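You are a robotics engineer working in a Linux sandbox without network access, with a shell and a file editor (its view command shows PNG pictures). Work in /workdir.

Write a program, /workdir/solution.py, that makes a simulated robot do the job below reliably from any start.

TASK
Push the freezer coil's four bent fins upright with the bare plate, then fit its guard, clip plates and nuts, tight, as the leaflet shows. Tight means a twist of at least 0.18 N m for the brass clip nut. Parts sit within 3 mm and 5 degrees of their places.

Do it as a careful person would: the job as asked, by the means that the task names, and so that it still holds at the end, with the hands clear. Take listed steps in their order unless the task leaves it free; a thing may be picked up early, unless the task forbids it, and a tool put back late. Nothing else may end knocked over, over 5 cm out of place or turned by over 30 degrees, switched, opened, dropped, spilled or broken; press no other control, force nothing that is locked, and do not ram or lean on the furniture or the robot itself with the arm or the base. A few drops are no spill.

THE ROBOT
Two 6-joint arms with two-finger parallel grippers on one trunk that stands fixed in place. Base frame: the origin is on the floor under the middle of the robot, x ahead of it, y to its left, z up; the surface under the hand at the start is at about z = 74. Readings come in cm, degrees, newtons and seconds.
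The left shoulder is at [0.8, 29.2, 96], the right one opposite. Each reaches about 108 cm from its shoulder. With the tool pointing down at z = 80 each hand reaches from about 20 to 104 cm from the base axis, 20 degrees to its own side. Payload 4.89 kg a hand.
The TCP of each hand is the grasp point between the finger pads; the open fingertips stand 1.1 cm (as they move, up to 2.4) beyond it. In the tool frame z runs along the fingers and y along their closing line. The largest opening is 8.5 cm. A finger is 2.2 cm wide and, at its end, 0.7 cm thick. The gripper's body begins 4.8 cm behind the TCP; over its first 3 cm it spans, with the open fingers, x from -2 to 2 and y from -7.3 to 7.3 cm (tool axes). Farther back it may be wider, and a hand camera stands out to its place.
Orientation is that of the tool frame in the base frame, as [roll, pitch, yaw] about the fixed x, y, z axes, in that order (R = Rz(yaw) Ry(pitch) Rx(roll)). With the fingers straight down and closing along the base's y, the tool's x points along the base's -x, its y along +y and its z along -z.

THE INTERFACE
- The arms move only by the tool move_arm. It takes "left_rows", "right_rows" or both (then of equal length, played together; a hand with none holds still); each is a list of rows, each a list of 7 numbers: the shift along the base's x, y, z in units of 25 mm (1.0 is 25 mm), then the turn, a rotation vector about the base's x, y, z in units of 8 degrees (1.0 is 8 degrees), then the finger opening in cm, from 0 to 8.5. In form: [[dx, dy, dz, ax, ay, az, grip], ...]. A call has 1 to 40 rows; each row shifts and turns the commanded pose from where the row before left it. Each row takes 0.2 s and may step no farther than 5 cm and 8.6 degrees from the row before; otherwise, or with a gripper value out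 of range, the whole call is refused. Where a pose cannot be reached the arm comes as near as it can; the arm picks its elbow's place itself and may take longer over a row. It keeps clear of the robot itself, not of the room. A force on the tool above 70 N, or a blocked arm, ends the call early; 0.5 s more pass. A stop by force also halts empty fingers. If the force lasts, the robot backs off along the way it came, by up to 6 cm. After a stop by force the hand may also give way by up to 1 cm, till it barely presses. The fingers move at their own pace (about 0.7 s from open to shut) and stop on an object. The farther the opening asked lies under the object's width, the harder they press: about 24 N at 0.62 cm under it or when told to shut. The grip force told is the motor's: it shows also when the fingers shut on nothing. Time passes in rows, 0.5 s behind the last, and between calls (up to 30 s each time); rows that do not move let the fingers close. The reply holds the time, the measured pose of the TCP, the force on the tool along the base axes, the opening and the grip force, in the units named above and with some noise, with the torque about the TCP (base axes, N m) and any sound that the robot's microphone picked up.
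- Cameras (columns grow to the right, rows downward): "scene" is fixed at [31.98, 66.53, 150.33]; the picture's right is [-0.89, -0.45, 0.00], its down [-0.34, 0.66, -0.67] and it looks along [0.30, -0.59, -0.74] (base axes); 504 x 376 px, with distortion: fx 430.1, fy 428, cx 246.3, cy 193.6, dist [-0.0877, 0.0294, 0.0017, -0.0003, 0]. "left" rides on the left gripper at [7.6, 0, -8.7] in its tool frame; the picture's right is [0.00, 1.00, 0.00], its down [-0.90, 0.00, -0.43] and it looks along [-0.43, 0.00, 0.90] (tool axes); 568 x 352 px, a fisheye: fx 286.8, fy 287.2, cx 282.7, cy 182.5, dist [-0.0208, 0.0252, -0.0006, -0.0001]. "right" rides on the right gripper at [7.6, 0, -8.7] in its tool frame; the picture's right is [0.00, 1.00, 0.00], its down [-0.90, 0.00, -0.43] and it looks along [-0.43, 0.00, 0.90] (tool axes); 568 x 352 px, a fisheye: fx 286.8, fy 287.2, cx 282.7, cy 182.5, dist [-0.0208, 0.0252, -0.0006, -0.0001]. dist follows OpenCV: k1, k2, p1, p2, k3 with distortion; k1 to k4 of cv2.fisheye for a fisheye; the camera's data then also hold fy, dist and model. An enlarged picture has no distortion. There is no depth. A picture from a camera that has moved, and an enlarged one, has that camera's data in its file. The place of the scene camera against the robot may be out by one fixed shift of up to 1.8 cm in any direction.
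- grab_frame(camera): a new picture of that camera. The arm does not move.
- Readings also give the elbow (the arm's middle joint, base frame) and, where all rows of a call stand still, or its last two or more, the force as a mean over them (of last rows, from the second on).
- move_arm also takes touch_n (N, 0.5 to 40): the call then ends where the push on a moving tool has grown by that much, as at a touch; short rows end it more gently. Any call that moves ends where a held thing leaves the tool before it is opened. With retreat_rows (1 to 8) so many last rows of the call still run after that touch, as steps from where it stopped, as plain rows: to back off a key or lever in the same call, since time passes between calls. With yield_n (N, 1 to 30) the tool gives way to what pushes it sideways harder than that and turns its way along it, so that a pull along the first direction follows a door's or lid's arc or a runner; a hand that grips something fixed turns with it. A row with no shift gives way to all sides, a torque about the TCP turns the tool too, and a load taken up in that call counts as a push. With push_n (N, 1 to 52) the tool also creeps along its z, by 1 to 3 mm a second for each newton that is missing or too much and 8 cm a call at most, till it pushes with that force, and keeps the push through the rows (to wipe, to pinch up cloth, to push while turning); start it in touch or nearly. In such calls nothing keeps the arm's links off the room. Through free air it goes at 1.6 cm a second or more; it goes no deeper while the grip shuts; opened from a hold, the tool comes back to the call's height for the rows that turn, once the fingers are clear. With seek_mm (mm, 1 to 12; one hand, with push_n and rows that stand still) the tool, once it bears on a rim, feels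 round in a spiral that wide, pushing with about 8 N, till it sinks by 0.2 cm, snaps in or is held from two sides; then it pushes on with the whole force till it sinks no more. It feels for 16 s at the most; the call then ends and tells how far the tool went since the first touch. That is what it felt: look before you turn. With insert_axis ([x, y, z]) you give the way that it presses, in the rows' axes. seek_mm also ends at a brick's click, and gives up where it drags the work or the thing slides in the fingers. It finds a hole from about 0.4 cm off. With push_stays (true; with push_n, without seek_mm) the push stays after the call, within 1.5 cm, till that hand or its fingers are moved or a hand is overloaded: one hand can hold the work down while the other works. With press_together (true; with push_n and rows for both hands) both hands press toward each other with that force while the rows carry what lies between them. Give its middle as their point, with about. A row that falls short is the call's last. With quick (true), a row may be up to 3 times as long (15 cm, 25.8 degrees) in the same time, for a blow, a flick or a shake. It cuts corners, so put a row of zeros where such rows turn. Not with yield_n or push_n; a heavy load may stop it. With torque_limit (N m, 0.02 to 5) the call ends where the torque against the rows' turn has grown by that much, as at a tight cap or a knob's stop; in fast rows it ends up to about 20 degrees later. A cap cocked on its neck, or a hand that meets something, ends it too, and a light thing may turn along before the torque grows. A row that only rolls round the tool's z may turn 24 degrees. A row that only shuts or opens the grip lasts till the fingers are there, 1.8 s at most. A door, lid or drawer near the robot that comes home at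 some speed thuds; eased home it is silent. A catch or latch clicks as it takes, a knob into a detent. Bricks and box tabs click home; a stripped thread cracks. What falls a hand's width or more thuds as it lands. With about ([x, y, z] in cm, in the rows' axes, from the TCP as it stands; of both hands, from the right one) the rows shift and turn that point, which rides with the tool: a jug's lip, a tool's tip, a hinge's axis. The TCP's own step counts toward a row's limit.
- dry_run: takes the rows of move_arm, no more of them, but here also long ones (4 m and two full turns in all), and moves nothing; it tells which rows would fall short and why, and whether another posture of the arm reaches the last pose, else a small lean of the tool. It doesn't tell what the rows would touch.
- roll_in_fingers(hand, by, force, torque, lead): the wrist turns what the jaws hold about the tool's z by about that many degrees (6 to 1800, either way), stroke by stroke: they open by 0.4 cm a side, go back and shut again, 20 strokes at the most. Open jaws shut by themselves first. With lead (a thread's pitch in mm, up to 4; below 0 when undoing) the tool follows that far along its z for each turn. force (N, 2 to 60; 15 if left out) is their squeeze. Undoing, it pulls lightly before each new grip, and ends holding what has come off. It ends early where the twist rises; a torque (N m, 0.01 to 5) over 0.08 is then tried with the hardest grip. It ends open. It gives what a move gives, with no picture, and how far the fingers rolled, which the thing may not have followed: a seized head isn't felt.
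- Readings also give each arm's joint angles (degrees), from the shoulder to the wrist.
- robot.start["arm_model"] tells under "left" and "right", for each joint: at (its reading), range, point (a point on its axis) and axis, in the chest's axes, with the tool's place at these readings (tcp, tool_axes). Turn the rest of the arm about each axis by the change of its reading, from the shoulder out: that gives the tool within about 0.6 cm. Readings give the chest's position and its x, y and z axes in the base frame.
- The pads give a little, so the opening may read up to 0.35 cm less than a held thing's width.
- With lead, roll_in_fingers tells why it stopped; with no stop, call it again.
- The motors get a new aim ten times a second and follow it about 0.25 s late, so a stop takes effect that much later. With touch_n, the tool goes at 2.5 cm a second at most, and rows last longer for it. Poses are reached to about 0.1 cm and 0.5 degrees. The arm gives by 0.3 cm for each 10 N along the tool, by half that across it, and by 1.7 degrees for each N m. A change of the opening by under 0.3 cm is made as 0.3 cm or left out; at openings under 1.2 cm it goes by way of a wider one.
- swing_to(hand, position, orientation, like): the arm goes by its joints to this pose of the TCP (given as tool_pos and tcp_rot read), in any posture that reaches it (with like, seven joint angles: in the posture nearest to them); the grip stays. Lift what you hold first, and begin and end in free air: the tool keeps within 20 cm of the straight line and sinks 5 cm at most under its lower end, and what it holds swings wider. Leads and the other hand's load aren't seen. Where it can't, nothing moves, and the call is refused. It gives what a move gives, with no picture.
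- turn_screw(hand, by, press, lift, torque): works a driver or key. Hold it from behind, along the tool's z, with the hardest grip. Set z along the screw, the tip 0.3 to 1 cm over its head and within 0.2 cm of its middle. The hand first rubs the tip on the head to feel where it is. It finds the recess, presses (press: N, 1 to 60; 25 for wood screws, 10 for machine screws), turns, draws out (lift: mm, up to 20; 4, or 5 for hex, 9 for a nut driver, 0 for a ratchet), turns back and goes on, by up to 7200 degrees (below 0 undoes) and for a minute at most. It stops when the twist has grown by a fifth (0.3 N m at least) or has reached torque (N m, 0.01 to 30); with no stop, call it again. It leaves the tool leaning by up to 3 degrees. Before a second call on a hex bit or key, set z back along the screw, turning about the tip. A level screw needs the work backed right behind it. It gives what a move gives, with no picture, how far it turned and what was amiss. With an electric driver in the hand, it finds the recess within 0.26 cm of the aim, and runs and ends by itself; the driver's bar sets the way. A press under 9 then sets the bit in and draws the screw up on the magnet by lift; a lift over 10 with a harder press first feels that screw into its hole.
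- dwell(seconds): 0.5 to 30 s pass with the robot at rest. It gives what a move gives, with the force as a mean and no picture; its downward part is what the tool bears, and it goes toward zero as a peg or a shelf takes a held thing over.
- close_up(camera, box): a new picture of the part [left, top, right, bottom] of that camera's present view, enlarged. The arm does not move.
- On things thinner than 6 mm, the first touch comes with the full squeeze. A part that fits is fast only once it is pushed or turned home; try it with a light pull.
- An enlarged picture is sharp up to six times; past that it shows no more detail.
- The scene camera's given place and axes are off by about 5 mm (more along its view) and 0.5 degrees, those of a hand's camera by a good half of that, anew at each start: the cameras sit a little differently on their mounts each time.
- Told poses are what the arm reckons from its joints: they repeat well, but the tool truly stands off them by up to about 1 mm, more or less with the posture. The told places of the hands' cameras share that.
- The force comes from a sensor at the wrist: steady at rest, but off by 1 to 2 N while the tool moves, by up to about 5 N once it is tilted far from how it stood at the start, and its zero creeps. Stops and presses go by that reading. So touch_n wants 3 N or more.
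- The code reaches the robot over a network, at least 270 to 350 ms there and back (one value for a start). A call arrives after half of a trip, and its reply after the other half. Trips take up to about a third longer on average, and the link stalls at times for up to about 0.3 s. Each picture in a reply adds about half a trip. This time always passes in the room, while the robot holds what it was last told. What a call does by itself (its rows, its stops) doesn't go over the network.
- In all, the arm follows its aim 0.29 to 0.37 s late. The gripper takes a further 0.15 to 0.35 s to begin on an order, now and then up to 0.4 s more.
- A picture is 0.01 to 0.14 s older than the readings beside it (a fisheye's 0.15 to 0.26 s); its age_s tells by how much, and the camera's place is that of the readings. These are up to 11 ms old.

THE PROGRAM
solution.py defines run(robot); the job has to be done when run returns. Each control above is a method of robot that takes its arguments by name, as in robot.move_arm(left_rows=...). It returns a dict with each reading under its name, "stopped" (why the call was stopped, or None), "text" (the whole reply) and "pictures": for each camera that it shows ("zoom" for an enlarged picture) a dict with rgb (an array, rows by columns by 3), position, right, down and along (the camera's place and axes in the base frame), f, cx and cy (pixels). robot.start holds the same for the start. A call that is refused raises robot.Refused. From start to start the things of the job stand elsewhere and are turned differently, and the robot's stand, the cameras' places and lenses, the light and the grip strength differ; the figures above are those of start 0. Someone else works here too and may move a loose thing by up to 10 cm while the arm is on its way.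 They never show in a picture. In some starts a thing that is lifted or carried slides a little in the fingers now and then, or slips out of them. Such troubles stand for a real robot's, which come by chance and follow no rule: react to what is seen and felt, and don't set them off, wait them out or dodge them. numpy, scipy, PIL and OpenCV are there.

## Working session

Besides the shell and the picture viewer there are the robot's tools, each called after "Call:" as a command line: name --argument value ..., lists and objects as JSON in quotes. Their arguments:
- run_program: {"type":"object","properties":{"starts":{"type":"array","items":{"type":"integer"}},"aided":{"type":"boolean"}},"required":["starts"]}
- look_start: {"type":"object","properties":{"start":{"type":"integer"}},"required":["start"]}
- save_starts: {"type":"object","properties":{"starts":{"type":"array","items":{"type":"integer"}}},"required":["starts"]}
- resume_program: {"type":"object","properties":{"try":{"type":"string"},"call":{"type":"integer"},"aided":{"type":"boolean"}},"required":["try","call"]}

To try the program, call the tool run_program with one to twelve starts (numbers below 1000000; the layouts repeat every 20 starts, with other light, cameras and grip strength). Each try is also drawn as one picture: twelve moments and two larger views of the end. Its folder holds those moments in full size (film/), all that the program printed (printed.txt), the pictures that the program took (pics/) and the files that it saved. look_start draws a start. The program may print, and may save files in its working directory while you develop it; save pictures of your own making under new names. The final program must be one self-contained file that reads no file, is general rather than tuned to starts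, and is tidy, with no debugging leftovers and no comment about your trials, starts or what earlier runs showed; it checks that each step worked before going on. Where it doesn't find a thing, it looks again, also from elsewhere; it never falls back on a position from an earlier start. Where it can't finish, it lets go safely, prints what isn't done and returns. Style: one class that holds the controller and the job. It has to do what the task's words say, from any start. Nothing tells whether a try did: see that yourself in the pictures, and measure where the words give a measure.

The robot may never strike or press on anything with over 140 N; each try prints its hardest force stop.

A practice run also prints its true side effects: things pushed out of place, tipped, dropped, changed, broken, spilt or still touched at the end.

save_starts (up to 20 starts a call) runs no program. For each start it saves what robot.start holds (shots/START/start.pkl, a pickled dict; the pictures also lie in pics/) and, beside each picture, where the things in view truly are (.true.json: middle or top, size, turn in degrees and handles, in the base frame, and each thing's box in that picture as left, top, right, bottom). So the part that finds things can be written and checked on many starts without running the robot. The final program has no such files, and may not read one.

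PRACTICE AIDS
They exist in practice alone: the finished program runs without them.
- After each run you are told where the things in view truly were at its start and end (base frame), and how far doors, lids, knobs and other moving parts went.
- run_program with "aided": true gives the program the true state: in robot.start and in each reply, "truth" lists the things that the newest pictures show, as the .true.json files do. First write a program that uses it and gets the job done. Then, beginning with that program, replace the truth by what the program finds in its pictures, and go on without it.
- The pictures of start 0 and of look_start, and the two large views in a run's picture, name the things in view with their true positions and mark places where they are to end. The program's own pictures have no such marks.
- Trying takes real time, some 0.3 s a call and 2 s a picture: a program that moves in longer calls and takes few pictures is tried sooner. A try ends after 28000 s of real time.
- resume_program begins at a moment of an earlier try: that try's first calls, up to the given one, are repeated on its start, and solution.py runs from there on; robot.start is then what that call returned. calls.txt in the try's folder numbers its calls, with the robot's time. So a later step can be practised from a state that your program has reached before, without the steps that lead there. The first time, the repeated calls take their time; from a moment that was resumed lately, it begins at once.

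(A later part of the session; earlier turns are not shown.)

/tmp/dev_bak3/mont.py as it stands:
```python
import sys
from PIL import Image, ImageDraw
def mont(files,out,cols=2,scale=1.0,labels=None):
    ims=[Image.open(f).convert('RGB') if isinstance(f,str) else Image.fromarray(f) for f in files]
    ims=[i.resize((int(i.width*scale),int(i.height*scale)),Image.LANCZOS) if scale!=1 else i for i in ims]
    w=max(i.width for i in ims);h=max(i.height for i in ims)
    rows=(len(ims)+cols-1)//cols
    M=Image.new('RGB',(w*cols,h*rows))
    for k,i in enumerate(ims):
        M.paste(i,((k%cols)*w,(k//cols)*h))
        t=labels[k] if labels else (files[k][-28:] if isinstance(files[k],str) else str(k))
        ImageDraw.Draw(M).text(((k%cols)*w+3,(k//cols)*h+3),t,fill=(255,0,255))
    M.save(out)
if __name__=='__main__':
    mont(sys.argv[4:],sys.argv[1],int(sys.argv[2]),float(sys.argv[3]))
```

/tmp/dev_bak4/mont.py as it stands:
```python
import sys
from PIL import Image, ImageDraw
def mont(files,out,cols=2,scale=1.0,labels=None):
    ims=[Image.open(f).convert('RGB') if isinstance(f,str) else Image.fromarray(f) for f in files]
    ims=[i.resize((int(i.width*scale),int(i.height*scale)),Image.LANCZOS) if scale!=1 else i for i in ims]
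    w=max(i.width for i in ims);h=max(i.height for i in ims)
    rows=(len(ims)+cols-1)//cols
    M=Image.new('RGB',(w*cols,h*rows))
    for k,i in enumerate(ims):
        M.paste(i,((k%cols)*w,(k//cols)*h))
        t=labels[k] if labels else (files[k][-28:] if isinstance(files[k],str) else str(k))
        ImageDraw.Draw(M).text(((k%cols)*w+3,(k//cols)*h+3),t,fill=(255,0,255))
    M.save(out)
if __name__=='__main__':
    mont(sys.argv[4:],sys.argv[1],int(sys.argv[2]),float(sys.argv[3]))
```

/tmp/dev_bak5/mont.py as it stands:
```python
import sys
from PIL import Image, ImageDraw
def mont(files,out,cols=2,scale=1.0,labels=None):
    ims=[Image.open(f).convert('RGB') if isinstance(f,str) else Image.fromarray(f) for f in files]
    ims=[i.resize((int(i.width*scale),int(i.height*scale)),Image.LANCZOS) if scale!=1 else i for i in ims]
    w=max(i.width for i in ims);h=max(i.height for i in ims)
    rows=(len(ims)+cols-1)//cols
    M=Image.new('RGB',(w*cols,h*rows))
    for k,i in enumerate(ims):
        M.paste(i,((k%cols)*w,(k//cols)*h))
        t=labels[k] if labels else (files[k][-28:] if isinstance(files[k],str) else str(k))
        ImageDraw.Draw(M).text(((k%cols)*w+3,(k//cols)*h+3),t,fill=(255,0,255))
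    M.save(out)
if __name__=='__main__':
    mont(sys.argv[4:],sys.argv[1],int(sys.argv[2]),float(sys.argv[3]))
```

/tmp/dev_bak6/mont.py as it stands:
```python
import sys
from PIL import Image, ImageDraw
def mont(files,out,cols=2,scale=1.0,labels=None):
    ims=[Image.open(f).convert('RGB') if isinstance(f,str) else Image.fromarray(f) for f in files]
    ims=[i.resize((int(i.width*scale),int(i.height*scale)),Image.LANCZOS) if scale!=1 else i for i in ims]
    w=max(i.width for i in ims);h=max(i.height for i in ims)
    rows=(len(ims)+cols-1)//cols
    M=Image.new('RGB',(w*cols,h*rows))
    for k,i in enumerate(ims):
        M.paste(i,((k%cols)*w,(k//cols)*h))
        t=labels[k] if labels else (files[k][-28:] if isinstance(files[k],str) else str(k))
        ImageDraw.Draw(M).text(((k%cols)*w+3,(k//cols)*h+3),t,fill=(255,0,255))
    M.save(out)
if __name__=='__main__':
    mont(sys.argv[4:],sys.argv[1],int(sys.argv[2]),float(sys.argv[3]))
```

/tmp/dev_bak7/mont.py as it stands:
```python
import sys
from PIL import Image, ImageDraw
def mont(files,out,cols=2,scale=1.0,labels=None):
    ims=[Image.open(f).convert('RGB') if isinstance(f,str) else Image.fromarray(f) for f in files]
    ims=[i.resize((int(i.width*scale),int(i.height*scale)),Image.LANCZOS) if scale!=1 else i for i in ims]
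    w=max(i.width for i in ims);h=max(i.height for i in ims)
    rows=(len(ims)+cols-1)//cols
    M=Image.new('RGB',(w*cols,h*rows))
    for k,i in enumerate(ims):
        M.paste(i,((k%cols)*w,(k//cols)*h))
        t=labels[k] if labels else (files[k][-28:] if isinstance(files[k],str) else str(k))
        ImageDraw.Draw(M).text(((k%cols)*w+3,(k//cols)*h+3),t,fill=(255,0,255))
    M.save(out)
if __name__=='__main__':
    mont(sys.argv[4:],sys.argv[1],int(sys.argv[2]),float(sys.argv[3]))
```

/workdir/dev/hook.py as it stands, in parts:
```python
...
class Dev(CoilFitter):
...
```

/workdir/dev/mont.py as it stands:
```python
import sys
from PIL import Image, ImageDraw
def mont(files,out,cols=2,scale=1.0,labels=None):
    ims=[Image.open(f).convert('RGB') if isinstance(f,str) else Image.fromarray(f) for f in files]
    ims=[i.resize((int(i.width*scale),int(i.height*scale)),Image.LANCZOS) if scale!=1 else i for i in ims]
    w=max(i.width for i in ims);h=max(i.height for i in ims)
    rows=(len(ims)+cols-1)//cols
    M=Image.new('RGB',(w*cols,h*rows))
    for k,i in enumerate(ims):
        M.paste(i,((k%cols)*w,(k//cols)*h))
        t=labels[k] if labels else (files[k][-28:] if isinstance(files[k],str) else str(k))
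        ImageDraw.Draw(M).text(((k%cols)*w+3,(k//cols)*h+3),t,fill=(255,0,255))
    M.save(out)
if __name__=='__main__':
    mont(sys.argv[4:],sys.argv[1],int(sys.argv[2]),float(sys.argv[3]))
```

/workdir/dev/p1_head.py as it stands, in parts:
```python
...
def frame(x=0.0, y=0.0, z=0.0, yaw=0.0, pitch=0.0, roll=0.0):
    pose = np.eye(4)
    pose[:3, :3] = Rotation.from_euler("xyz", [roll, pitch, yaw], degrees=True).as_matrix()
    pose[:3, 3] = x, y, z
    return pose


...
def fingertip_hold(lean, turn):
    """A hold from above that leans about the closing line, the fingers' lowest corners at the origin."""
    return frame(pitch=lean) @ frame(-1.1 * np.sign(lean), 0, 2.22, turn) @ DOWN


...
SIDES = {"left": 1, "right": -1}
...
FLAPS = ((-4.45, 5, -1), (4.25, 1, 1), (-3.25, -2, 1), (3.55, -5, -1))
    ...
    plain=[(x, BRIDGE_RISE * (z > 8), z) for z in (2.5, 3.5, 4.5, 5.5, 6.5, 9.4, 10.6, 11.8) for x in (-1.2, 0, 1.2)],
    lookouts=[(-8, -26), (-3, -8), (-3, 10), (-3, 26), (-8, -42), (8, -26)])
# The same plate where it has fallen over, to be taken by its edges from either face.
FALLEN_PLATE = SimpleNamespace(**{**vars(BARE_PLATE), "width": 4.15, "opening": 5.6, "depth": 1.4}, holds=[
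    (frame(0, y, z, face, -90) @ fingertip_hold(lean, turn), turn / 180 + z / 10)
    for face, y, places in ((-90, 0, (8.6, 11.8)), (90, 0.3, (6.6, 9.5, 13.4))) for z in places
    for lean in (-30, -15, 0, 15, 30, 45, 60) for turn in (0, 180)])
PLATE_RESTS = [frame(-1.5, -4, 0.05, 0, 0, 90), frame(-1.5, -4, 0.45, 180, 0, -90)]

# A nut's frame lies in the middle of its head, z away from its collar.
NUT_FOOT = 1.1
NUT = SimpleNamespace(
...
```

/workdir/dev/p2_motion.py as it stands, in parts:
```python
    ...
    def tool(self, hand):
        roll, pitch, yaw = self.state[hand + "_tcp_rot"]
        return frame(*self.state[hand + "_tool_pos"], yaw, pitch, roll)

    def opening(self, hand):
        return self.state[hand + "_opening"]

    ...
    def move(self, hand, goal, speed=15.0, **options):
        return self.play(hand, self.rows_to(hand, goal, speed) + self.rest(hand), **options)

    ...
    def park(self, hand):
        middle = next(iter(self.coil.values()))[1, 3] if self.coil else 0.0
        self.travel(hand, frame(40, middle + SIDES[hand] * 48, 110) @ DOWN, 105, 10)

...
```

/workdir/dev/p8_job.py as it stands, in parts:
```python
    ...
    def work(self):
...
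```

View /workdir/runs/047_start615/film.png

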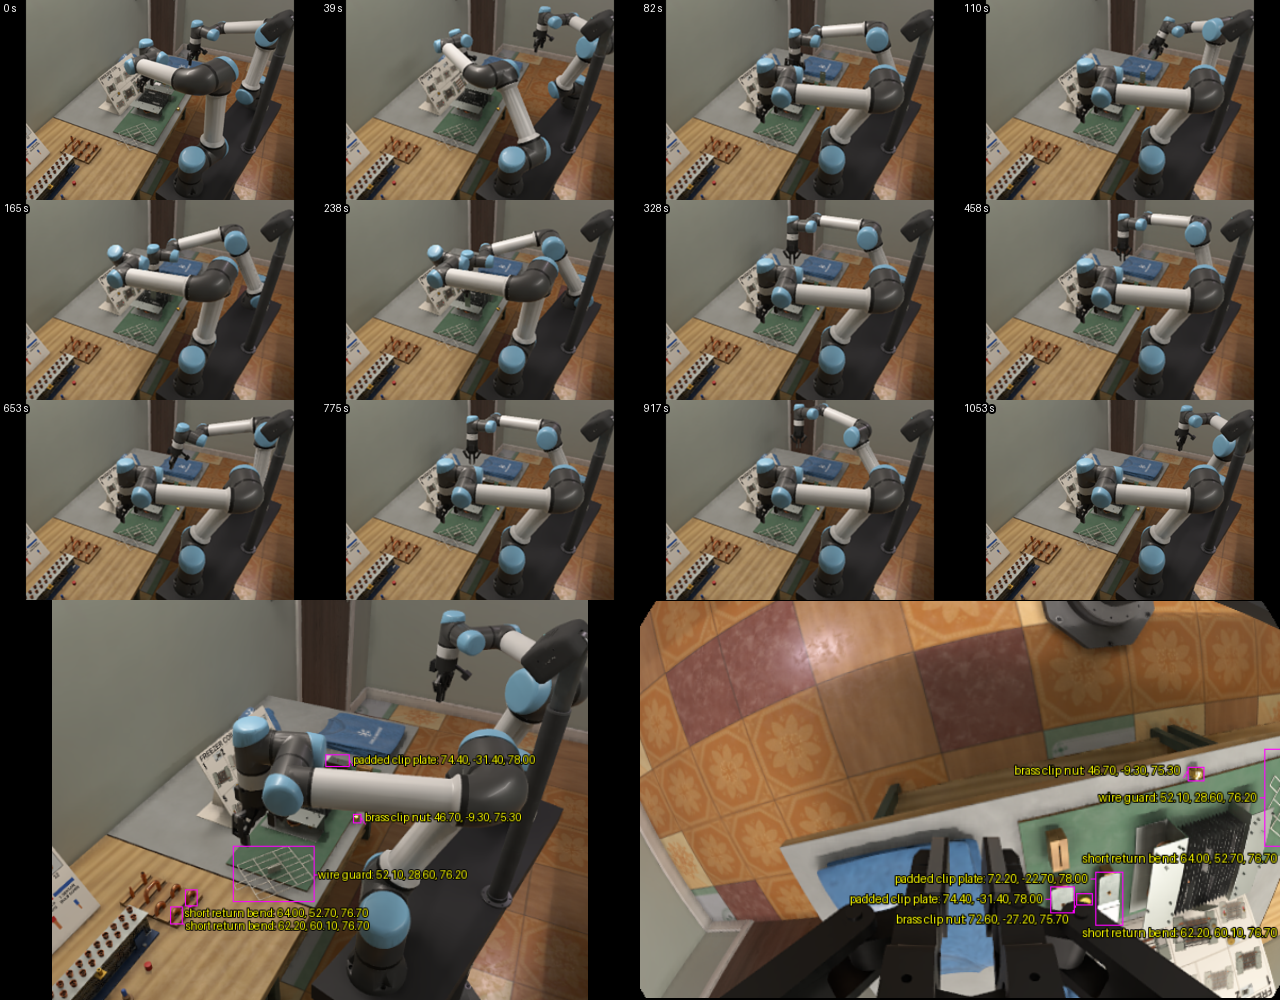

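```bash
cd /workdir && python3 - <<'EOF'
import sys; sys.path.insert(0,'dev')
from mont import mont
from PIL import Image
import numpy as np
ns=['127','128','148','150','153','158']
mont([np.array(Image.open(f'runs/047_start615/pics/{n}_zoom.png').convert('RGB')) for n in ns],'/tmp/a.png',3,0.8,ns)
EOF
sed -n 98,112p runs/047_start615/calls.txt
```

```text
98 240.9 s move_arm
99 241.3 s close_up
100 241.8 s close_up
101 245.0 s move_arm
102 251.8 s move_arm
103 254.2 s move_arm
104 256.4 s move_arm
105 259.1 s move_arm
106 263.4 s move_arm
107 265.2 s move_arm
108 268.7 s move_arm
109 270.9 s move_arm
110 271.4 s close_up
111 273.5 s move_arm
112 277.6 s move_arm
```

View /tmp/a.png

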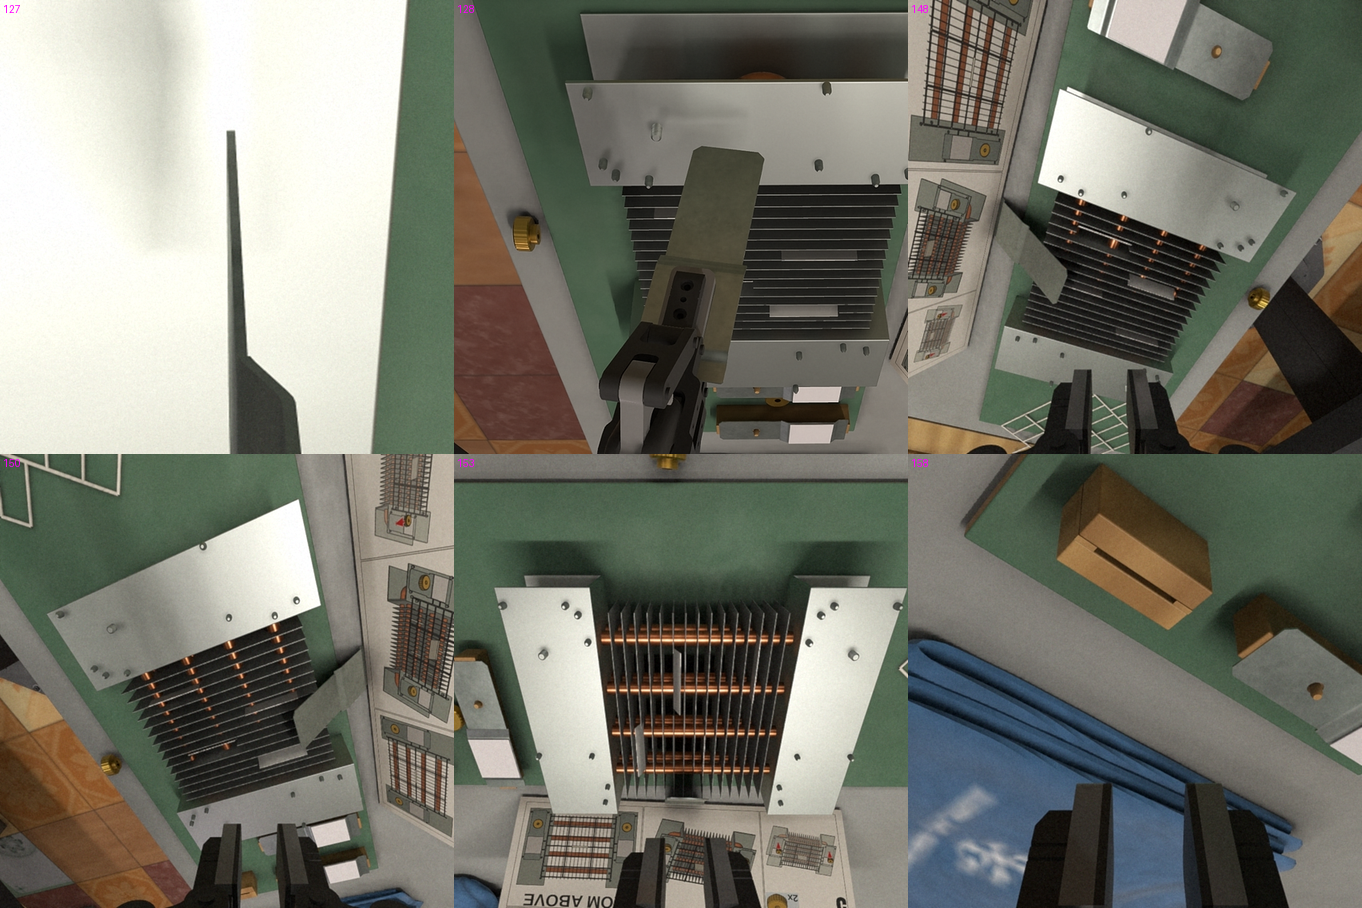

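```bash
cd /workdir && cat dev/hook.py dev/build.sh dev/lg.sh; cat /tmp/e.py; ls /tmp/*.py | head -80
```

```text
# ======== development hooks
import pickle, base64, time
from PIL import Image as _Im
np.set_printoptions(precision=2,suppress=True,linewidth=170)
class Stop(Exception): pass
class Dev(CoilFitter):
    quiet=False; stepno=0; done_steps=0; skip=(); last=99; drops={}; gone=0; due=None
    def __init__(s,robot,saved=None):
        s.logf=open('log.txt','w'); s.nv=0; s.calls=0; s.views=[]
        class W:
            def __getattr__(w,k):
                a=getattr(robot,k)
                if k=='Refused' or not callable(a): return a
                def f(**kw):
                    s.calls+=1; r=a(**kw)
                    if k!='close_up' and k!='grab_frame':
                        h=kw.get('hand') or ('left' if 'left_rows' in kw else 'right')
                        opts={a:b for a,b in kw.items() if not a.endswith('_rows') and a!='hand'}
                        extra=[l for l in r['text'].split('\n') if not l.startswith(('stop','time_s','left_','right_','chest','left joints','right joints'))]
                        if k!='dry_run': s.log('   .',k[:4],h[0],opts or '',np.array(r[h+'_tool_pos']),np.array(r[h+'_tcp_rot']),'F',r[h+'_contact_force'],'T',r[h+'_ft_torque'],'op',r[h+'_opening'],r[h+'_gripper_force'],r['stopped'] or '',extra or '')
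                    return r
                return f
        if saved:
            s.__dict__.update(pickle.loads(base64.b64decode(saved))); s.robot=W(); s.state=dict(robot.start)
            for l in s.lens.values(): l['rgb']=np.zeros(l['rgb'],np.uint8)
        else: super().__init__(W())
    def log(s,*a): print(s.calls,'%.0fs'%getattr(s,'state',{}).get('time_s',0),*a,file=s.logf,flush=True)
    def checkpoint(s,name):
        d={k:v for k,v in s.__dict__.items() if k not in('robot','state','logf','views','stepno','skip','last','drops','slides')}
        d['lens']={h:{**{k:l[k] for k in('f','cx','cy')},'rgb':l['rgb'].shape} for h,l in s.lens.items()}
        open(f'ck_{name}.txt','w').write(base64.b64encode(pickle.dumps(d)).decode()); s.log('CHECKPOINT',name)
    def look(s,hand,points=None):
        v=super().look(hand,points); s.nv+=1; v['n']=s.nv
        pickle.dump({**v,'rgb':cv2.imencode('.png',v['rgb'].astype(np.uint8))[1],'mount':s.mount[hand],'coil':s.coil.get(hand)},open(f'v{s.nv:03d}.pkl','wb'))
        s.log('look',hand,s.nv); return v
    def fit(s,views,model,pose,spread,reaches,calibrate=False):
        P,sh=super().fit(views,model,pose,spread,reaches,calibrate)
        if s.quiet: return P,sh
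        name=([k for k,v in globals().items() if (v is model or getattr(v,'outline',0) is model) and k.isupper()]+['?'])[0]
        d=inv(pose)@P
        s.log('fit',name,[v['n'] for v in views],'share %.2f'%sh,'at',P[:3,3],'yaw %.2f'%yaw_of(P),'step',d[:3,3],turn_of(d),('mount '+str(s.mount[views[0]['hand']][:3,3])+str(turn_of(s.mount[views[0]['hand']]))) if calibrate else '')
        pickle.dump((name,model,P),open(f'f{views[-1]["n"]:03d}.pkl','ab'))
        return P,sh
    def search(s,view,model,*a,**k):
        r=super().search(view,model,*a,**k)
        s.log('search',view['n'],[(round(float(c),2),np.round(p[:2,3],1).tolist(),round(yaw_of(p))) for c,p in r]); return r
    def persist(s,hand,step,check,*a):
        s.stepno+=1
        if s.stepno<=s.done_steps or s.stepno in s.skip: return True
        if s.stepno>s.last: raise Stop
        r=super().persist(hand,step,check,*a)
        if r: s.done_steps=s.stepno; s.checkpoint(str(s.stepno))
        return r
    def locate(s,part,views,spot):
        s.quiet=True; t=time.time()
        try: r=super().locate(part,views,spot)
        finally: s.quiet=False
        s.log('LOCATE',part.name,[v['n'] for v in views],spot.round(2).tolist(),len(r),'%.0fs'%(time.time()-t))
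        for i,P in enumerate(r): pickle.dump((str(i),part.outline,P),open(f'f{views[-1]["n"]:03d}.pkl','ab'))
        return r
    def watch_blade(s):
        r=super().watch_blade(); s.log('watch',r,s.held[:3,3],turn_of(s.held@DOWN)); return r
    def regrip_blade(s):
        s.log('REGRIP'); super().regrip_blade()
    slides={}; measures=0
    def measure_blade(s):
        super().measure_blade(); s.measures+=1
        if s.measures in s.slides:
            dz,dx=s.slides[s.measures]; held=s.held; spot=s.coil['right']@frame(-2,12.6)
            s.travel('right',spot@frame(z=1)@BLADE_HOLD); s.lower('right',spot@BLADE_HOLD,1); s.set_grip('right',1.0)
            s.go('right',spot@frame(z=dz)@BLADE_HOLD@frame(pitch=dx),2.5); s.set_grip('right',0.0); s.log('INJECTED slide',dz,dx); s.state['right_opening']=0.2
    def pick(s,part,pose,grasp):
        s.gone=0; L=s.drops.get(part.name); s.due=L.pop(0) if L else None
        return super().pick(part,pose,grasp)
    def play(s,hand,rows,**o):
        if s.due is not None and s.part and s.part.hand==hand:
            for i,r in enumerate(rows):
                s.gone+=2.5*norm(r[:3])
                if s.gone>s.due:
                    s.due=None; op=s.opening(hand)+1.3; g=s.grip[hand]
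                    super().play(hand,[[*r[:6],g if k<i-1 else op] for k,r in enumerate(rows[:i+1])]+[[0,0,0,0,0,0,op]]*5)
                    s.log('INJECTED',s.part.name,(inv(s.coil[hand])@s.tool(hand))[:3,3])
                    super().play(hand,[[0,0,0,0,0,0,g]]*4)
                    raise Unfinished('injected drop of '+s.part.name)
        return super().play(hand,rows,**o)
def dev_run(robot,**k):
    s=Dev(robot,SAVED); s.__dict__.update(k)
    try: s.work()
    except Stop: s.park('left'); s.park('right'); print('STOP')
    print(s.calls,s.state['time_s'])
def rng_of(robot): return np.random.default_rng(int(robot.start['pictures']['left']['rgb'].sum()) if 'left' in robot.start.get('pictures',{}) else None)
def dev_resume(robot,**k):
    s=Dev(robot,SAVED); s.boxes=set(FIXED_BOXES)|{STANDING_PLATE_BOX,GUARD_TAB_BOX}&s.boxes; s.__dict__.update(k); s.aim={h:s.tool(h) for h in SIDES}; s.grip={h:min(8.5,s.opening(h)) for h in SIDES}
    try: s.work()
    except Stop: s.park('left'); s.park('right'); print('STOP')
    print(s.calls,s.state['time_s'])
def dev_fresh(robot,**k):
    class R:
        start={**robot.dwell(seconds=0.5),'pictures':{h:robot.grab_frame(camera=h)['pictures'][h] for h in SIDES}}
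        def __getattr__(r,n): return getattr(robot,n)
    s=Dev(R()); s.__dict__.update(k); s.calls+=3; s.bent=[]; s.boxes|={STANDING_PLATE_BOX,GUARD_TAB_BOX}
    s.move('right',frame(z=max(0,100-s.tool('right')[2,3]))@s.tool('right'))
    try: s.work()
    except Stop: s.park('left'); s.park('right'); print('STOP')
    print(s.calls,s.state['time_s'])
#!/bin/bash
# usage: build.sh experiment.py [checkpoint file]
cd /workdir
{ cat dev/p[0-9]_*.py dev/hook.py; if [ -n "$2" ]; then echo "SAVED='$(cat $2)'"; else echo "SAVED=None"; fi; cat $1; } > solution.py
python3 -m py_compile solution.py
#!/bin/bash
# lg.sh run from to
awk -v a=$2 -v b=$3 '$1>=a&&$1<=b' /workdir/runs/$1/log.txt | grep -v ' look ' | sed 's/stopped in row.*/STOP/; s/ T \[[^]]*\]//; s/  */ /g; s/{.touch_n.: [0-9.]*}/t/' | cut -c1-${4:-150}

def run(robot):
    rng=rng_of(robot); u=lambda a,b,n:[round(float(x),1) for x in rng.uniform(a,b,n)]
    drops={'guard':u(3,30,1),'clip plate':u(3,22,1)+[999]+u(3,12,1),'nut':u(3,22,1)+[999]*int(rng.integers(1,3))+u(3,14,1)}
    print(drops); dev_run(robot, skip=(3,), drops=drops, bent=[])
/tmp/all.py
/tmp/c.py
/tmp/collect.py
/tmp/drop.py
/tmp/e.py
/tmp/e2.py
/tmp/e3.py
/tmp/ev.py
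/tmp/ev2.py
/tmp/ev3.py
/tmp/ev4.py
/tmp/final_027.py
/tmp/final_040.py
/tmp/final_043.py
/tmp/final_045.py
/tmp/final_046.py
/tmp/full.py
/tmp/g.py
/tmp/h0.py
/tmp/h1.py
/tmp/h10.py
/tmp/h11.py
/tmp/h12.py
/tmp/h13.py
/tmp/h2.py
/tmp/h3.py
/tmp/h4.py
/tmp/h5.py
/tmp/h6.py
/tmp/h7.py
/tmp/h8.py
/tmp/h9.py
/tmp/k.py
/tmp/l.py
/tmp/loc.py
/tmp/m.py
/tmp/map.py
/tmp/n.py
/tmp/newm.py
/tmp/r.py
/tmp/s.py
/tmp/t.py
/tmp/t1.py
/tmp/t2.py
/tmp/t3.py
/tmp/t4.py
/tmp/t5.py
/tmp/t6.py
/tmp/t7.py
/tmp/w.py
```

```bash
cd /workdir && rm -rf /tmp/dev_bak8 && cp -r dev /tmp/dev_bak8 && python3 - <<'EOF'
def sub(p,a,b):
    s=open(p).read(); assert s.count(a)==1,(p,a); open(p,'w').write(s.replace(a,b))
sub('dev/p1_head.py','''    for lean in (-30, -15, 0, 15, 30, 45, 60) for turn in (0, 180)])
''','''    for lean in (-30, -15, 0, 15, 30, 45, 60) for turn in (0, 180)])
# Its tip serves only where that stands free.
FALLEN_PLATE.holds += [(frame(0, face / 90, 3, face, -90) @ fingertip_hold(lean, turn), 3)
                       for face in (-90, 90) for lean in (-30, -45, -60) for turn in (0, 180)]
''')
sub('dev/p1_head.py','lookouts=[(-8, -26), (-3, -8), (-3, 10), (-3, 26), (-8, -42), (8, -26)])','lookouts=[(-8, -26), (-3, -8), (-3, 10), (8, 0), (-3, 26), (-8, -42), (8, -26), (-12, 0)])')
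EOF
cat > /tmp/f615.py <<'EOF'

def run(robot):
    class R:
        start={**robot.dwell(seconds=0.5),'pictures':{h:robot.grab_frame(camera=h)['pictures'][h] for h in SIDES}}
        def __getattr__(r,n): return getattr(robot,n)
    s=Dev(R()); s.last=3; s.calls+=3; s.bent=list(FLAPS[2:]); s.grip['right']=s.opening('right')
    s.move('right',frame(z=max(0,100-s.tool('right')[2,3]))@s.tool('right'))
    try: s.work()
    except Stop: s.park('left'); s.park('right'); print('STOP')
EOF
dev/build.sh /tmp/f615.py
```

```text
(no output)
```

Call:
resume_program --try "047_start615" --call 117

```text
start 615: the program ran to its end; ended at 844 s after 217 calls; force stops 0; side effects: none; picture: runs/048_start615/film.png
truly, at the start (base frame, cm): wire guard middle [52.1, 28.6, 76.2], turned 68.0 degrees; padded clip plate middle [72.2, -22.7, 78.0], turned 14.0 degrees; padded clip plate middle [74.4, -31.4, 78.0], turned 14.0 degrees; brass clip nut middle [72.6, -27.2, 75.7], turned -159.0 degrees; brass clip nut middle [46.7, -9.3, 75.3], turned -80.0 degrees; standing bare plate middle [60.2, -34.6, 82.1], turned 104.0 degrees; first bent freezer fin middle [58.7, 1.0, 80.7], turned to 22.0 degrees (shut 0.0, open 33.0); second bent freezer fin middle [68.0, -0.2, 80.7], turned to 22.0 degrees (shut 0.0, open 33.0); third bent freezer fin middle [61.4, -4.9, 80.7], turned to 22.0 degrees (shut 0.0, open 33.0); freezer coil middle [64.2, -2.5, 78.9], turned -76.0 degrees; fourth bent freezer fin middle [68.9, -6.8, 80.7], turned to 22.0 degrees (shut 0.0, open 33.0); green kit board middle [61.8, -3.1, 76.2], turned -76.0 degrees; freezer coil leaflet middle [88.4, 2.0, 87.3], turned -79.0 degrees; folded work shirt middle [78.2, -58.2,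 76.9], turned -75.0 degrees
truly, at the end (base frame, cm): wire guard middle [52.1, 28.6, 76.2], turned 68.0 degrees; padded clip plate middle [72.2, -22.7, 78.0], turned 14.0 degrees; padded clip plate middle [74.4, -31.4, 78.0], turned 14.0 degrees; brass clip nut middle [72.6, -27.2, 75.7], turned -159.0 degrees; brass clip nut middle [46.7, -9.3, 75.3], turned -80.0 degrees; standing bare plate middle [60.2, -34.6, 82.1], turned 104.0 degrees; short return bend middle [64.0, 52.7, 76.7], turned -76.0 degrees; short return bend middle [62.2, 60.1, 76.7], turned -76.0 degrees
truly, parts that move: first bent freezer fin turns from 0 (shut) to 33 (open) degrees: 22 at the start, -0.9 to 22 on the way, -0.9 at the end; second bent freezer fin turns from 0 (shut) to 33 (open) degrees: 22 at the start, -1.6 to 22 on the way, -1.6 at the end; third bent freezer fin turns from 0 (shut) to 33 (open) degrees: 22 at the start, 0.1 to 22 on the way, 0.1 at the end; fourth bent freezer fin turns from 0 (shut) to 33 (open) degrees: 22 at the start, 0.6 to 22 on the way, 0.6 at the end
STOP
```

```bash
cd /workdir && grep -E "locate|take|short|MISHAP|fit FALLEN|fit BARE|PUSH|REGRIP" runs/048_start615/log.txt | cut -c1-200 | head -30; dev/lg.sh 048_start615 56 76 170
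```

```text
69 428s locate bare plate [(0.72, [3.0, -30.5, -3.9], 90), (0.7, [3.0, -21.5, -3.9], 90), (0.59, [2.5, -21.5, -3.9], 90), (0.52, [2.4, -21.5, -3.9], 90), (0.32, [-9.7, -34.2, -7.0], 89)]
77 453s locate bare plate [(0.6, [2.5, -21.5, -3.9], 89), (0.58, [2.5, -21.5, -3.9], 89), (0.49, [10.8, -0.8, -2.1], 141), (0.43, [2.7, -21.5, -3.9], 89), (0.38, [12.3, 2.0, -2.8], 99)]
84 477s locate bare plate [(0.57, [10.8, -0.8, -2.2], 141), (0.39, [-8.5, 23.8, -0.3], 90), (0.37, [-10.2, 23.4, -7.0], 90), (0.36, [-7.4, 26.6, -7.0], 90), (0.32, [-7.2, 26.4, -6.6], 88)]
84 477s take bare plate cost 8.7 hold [-0.    1.35  2.21] [-100.84 -100.84  -41.77] place [-1.5  -4.    0.05]
87 487s fit BARE_PLATE [28] share 0.95 at [70.27 -1.6  85.28] yaw -78.19 step [-0.01  0.07 -0.11] [-0.16  0.16  0.47] 
94 502s fit BARE_PLATE [29] share 0.94 at [70.34 -1.56 87.57] yaw -77.93 step [-0.11  0.03  0.11] [ 0.91 -0.02 -0.26] 
98 512s fit BARE_PLATE [30] share 0.93 at [63.72 -6.56 84.96] yaw -177.81 step [-0.03  0.06 -0.11] [ 1.34  0.26 -0.04] 
100 516s short 0.09427320438910257
117 556s locate bare plate [(0.89, [-1.4, -11.2, 0.3], 90), (0.88, [-1.4, -11.2, 0.3], 90), (0.71, [3.0, -21.5, -3.8], 90), (0.37, [-19.2, -1.1, -7.5], 90), (0.35, [2.1, -21.3, -5.3], 90)]
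117 556s take bare plate cost 4.0 hold [-0.    2.35  9.39] [-35.18 -35.18 -84.92] place [-11.5 -30.5  -7. ]
120 569s fit BARE_PLATE [36] share 0.86 at [63.85 -6.76 82.01] yaw 2.21 step [-0.03  0.05  0.04] [-0.47 -0.04  0.2 ] 
127 584s fit BARE_PLATE [37] share 0.86 at [63.86 -6.69 84.5 ] yaw 72.84 step [0.01 0.06 0.05] [ 0.69 -0.22  0.33] 
131 592s fit BARE_PLATE [38] share 0.90 at [ 60.12 -34.18  79.77] yaw 13.54 step [-0.   -0.12 -0.06] [-0.43 -0.08 -0.21] 
158 659s fit BARE_PLATE [42] share 0.74 at [ 60.14 -34.94  82.76] yaw 14.77 step [ 0.06  0.   -0.06] [-0.   -0.04 -0.  ] 
165 688s fit BARE_PLATE [44] share 0.71 at [59.22  9.19 84.03] yaw 14.96 step [-0.02 -0.   -0.01] [-0.02  0.26 -0.01] 
177 725s fit BARE_PLATE [46] share 0.73 at [59.35  9.22 84.22] yaw 15.19 step [0.06 0.   0.01] [-0.02  0.   -0.01] 
189 766s fit BARE_PLATE [48] share 0.74 at [59.28  9.15 84.08] yaw 15.12 step [0.02 0.   0.03] [-0.02 -0.02 -0.01] 
56 396s . move r [ 54.57 -30.34 95.59] [179.9 25. 143.4] F [0.8, -0.4, 1.4] op 1.41 0.1 
58 398s . move r [ 54.56 -30.35 101.97] [179.9 25. 143.4] F [0.9, -0.5, 1.4] op 1.41 0.0 
59 401s . move r [ 57.17 -40.75 101.98] [ 179.8 25.2 -116.6] F [0.2, 1.1, 1.4] op 1.41 0.1 
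60 405s . move r [ 57.09 -40.72 95.63] [ 179.8 25.2 -116.6] F [0.6, 1.1, 1.3] op 1.41 0.0 
61 407s fit ? [17, 18] share 0.18 at [ 60.55 -34.83 74.59] yaw 13.65 step [ 0.21 -0.06 -0.25] [-0.1 0. -0.17] 
62 407s . move r [ 57.08 -40.71 106.03] [ 179.8 25.2 -116.6] F [0.2, 1.1, 0.9] op 1.41 0.1 
63 410s . move r [ 66.78 -35.7 106.07] [-179.9 11.9 -56.4] F [-0.7, 0.4, -0.5] op 1.41 0.1 
65 413s . move r [ 63.52 -22.2 106.08] [179.8 11.9 83.5] F [-0.2, -0.4, 0.0] op 1.41 0.0 
67 421s . move r [ 55.6 -31.4 106.01] [ 179.8 12.2 -166.4] F [0.8, 1.0, 1.5] op 1.41 0.0 
68 426s . move r [ 55.43 -31.35 106.11] [ 179.8 12.2 -166.4] F [1.1, 0.0, 1.4] op 1.41 0.0 
69 428s locate bare plate [(0.72, [3.0, -30.5, -3.9], 90), (0.7, [3.0, -21.5, -3.9], 90), (0.59, [2.5, -21.5, -3.9], 90), (0.52, [2.4, -21.5, -3.9], 90), (0.32, [-9.7, -3
69 428s LOCATE bare plate [19, 20, 21] [62.65, -29.61, 78.84] 2 4s
70 428s . move r [ 67.21 -17.12 106.08] [179.8 12. -56.6] F [-0.6, 0.1, 0.3] op 1.41 0.0 
71 437s . move r [ 67.38 -17.16 106.12] [179.8 12. -56.6] F [-0.6, 0.4, 0.4] op 1.41 0.1 
73 438s . move r [ 64.09 -3.61 106.04] [179.7 12.1 83.7] F [0.3, -0.5, 0.0] op 1.41 0.0 
75 447s . move r [ 56.13 -12.7 106.06] [ 179.9 12.2 -166.4] F [1.1, 0.0, 1.2] op 1.41 0.1 
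76 452s . move r [ 56.04 -12.78 106.06] [ 179.9 12.2 -166.4] F [0.9, 0.4, 0.8] op 1.41 0.0 
```

```bash
cd /workdir && python3 dev/final.py && python3 -c "import solution" && cp solution.py /tmp/final_049.py && grep -n -E "self\.log|open\(|truth|pickle" solution.py; rm -rf /tmp/dev_bak9; cp -r dev /tmp/dev_bak9
```

```text
lines 1361 longest 120 over 120: []
unused ['__init__']
```

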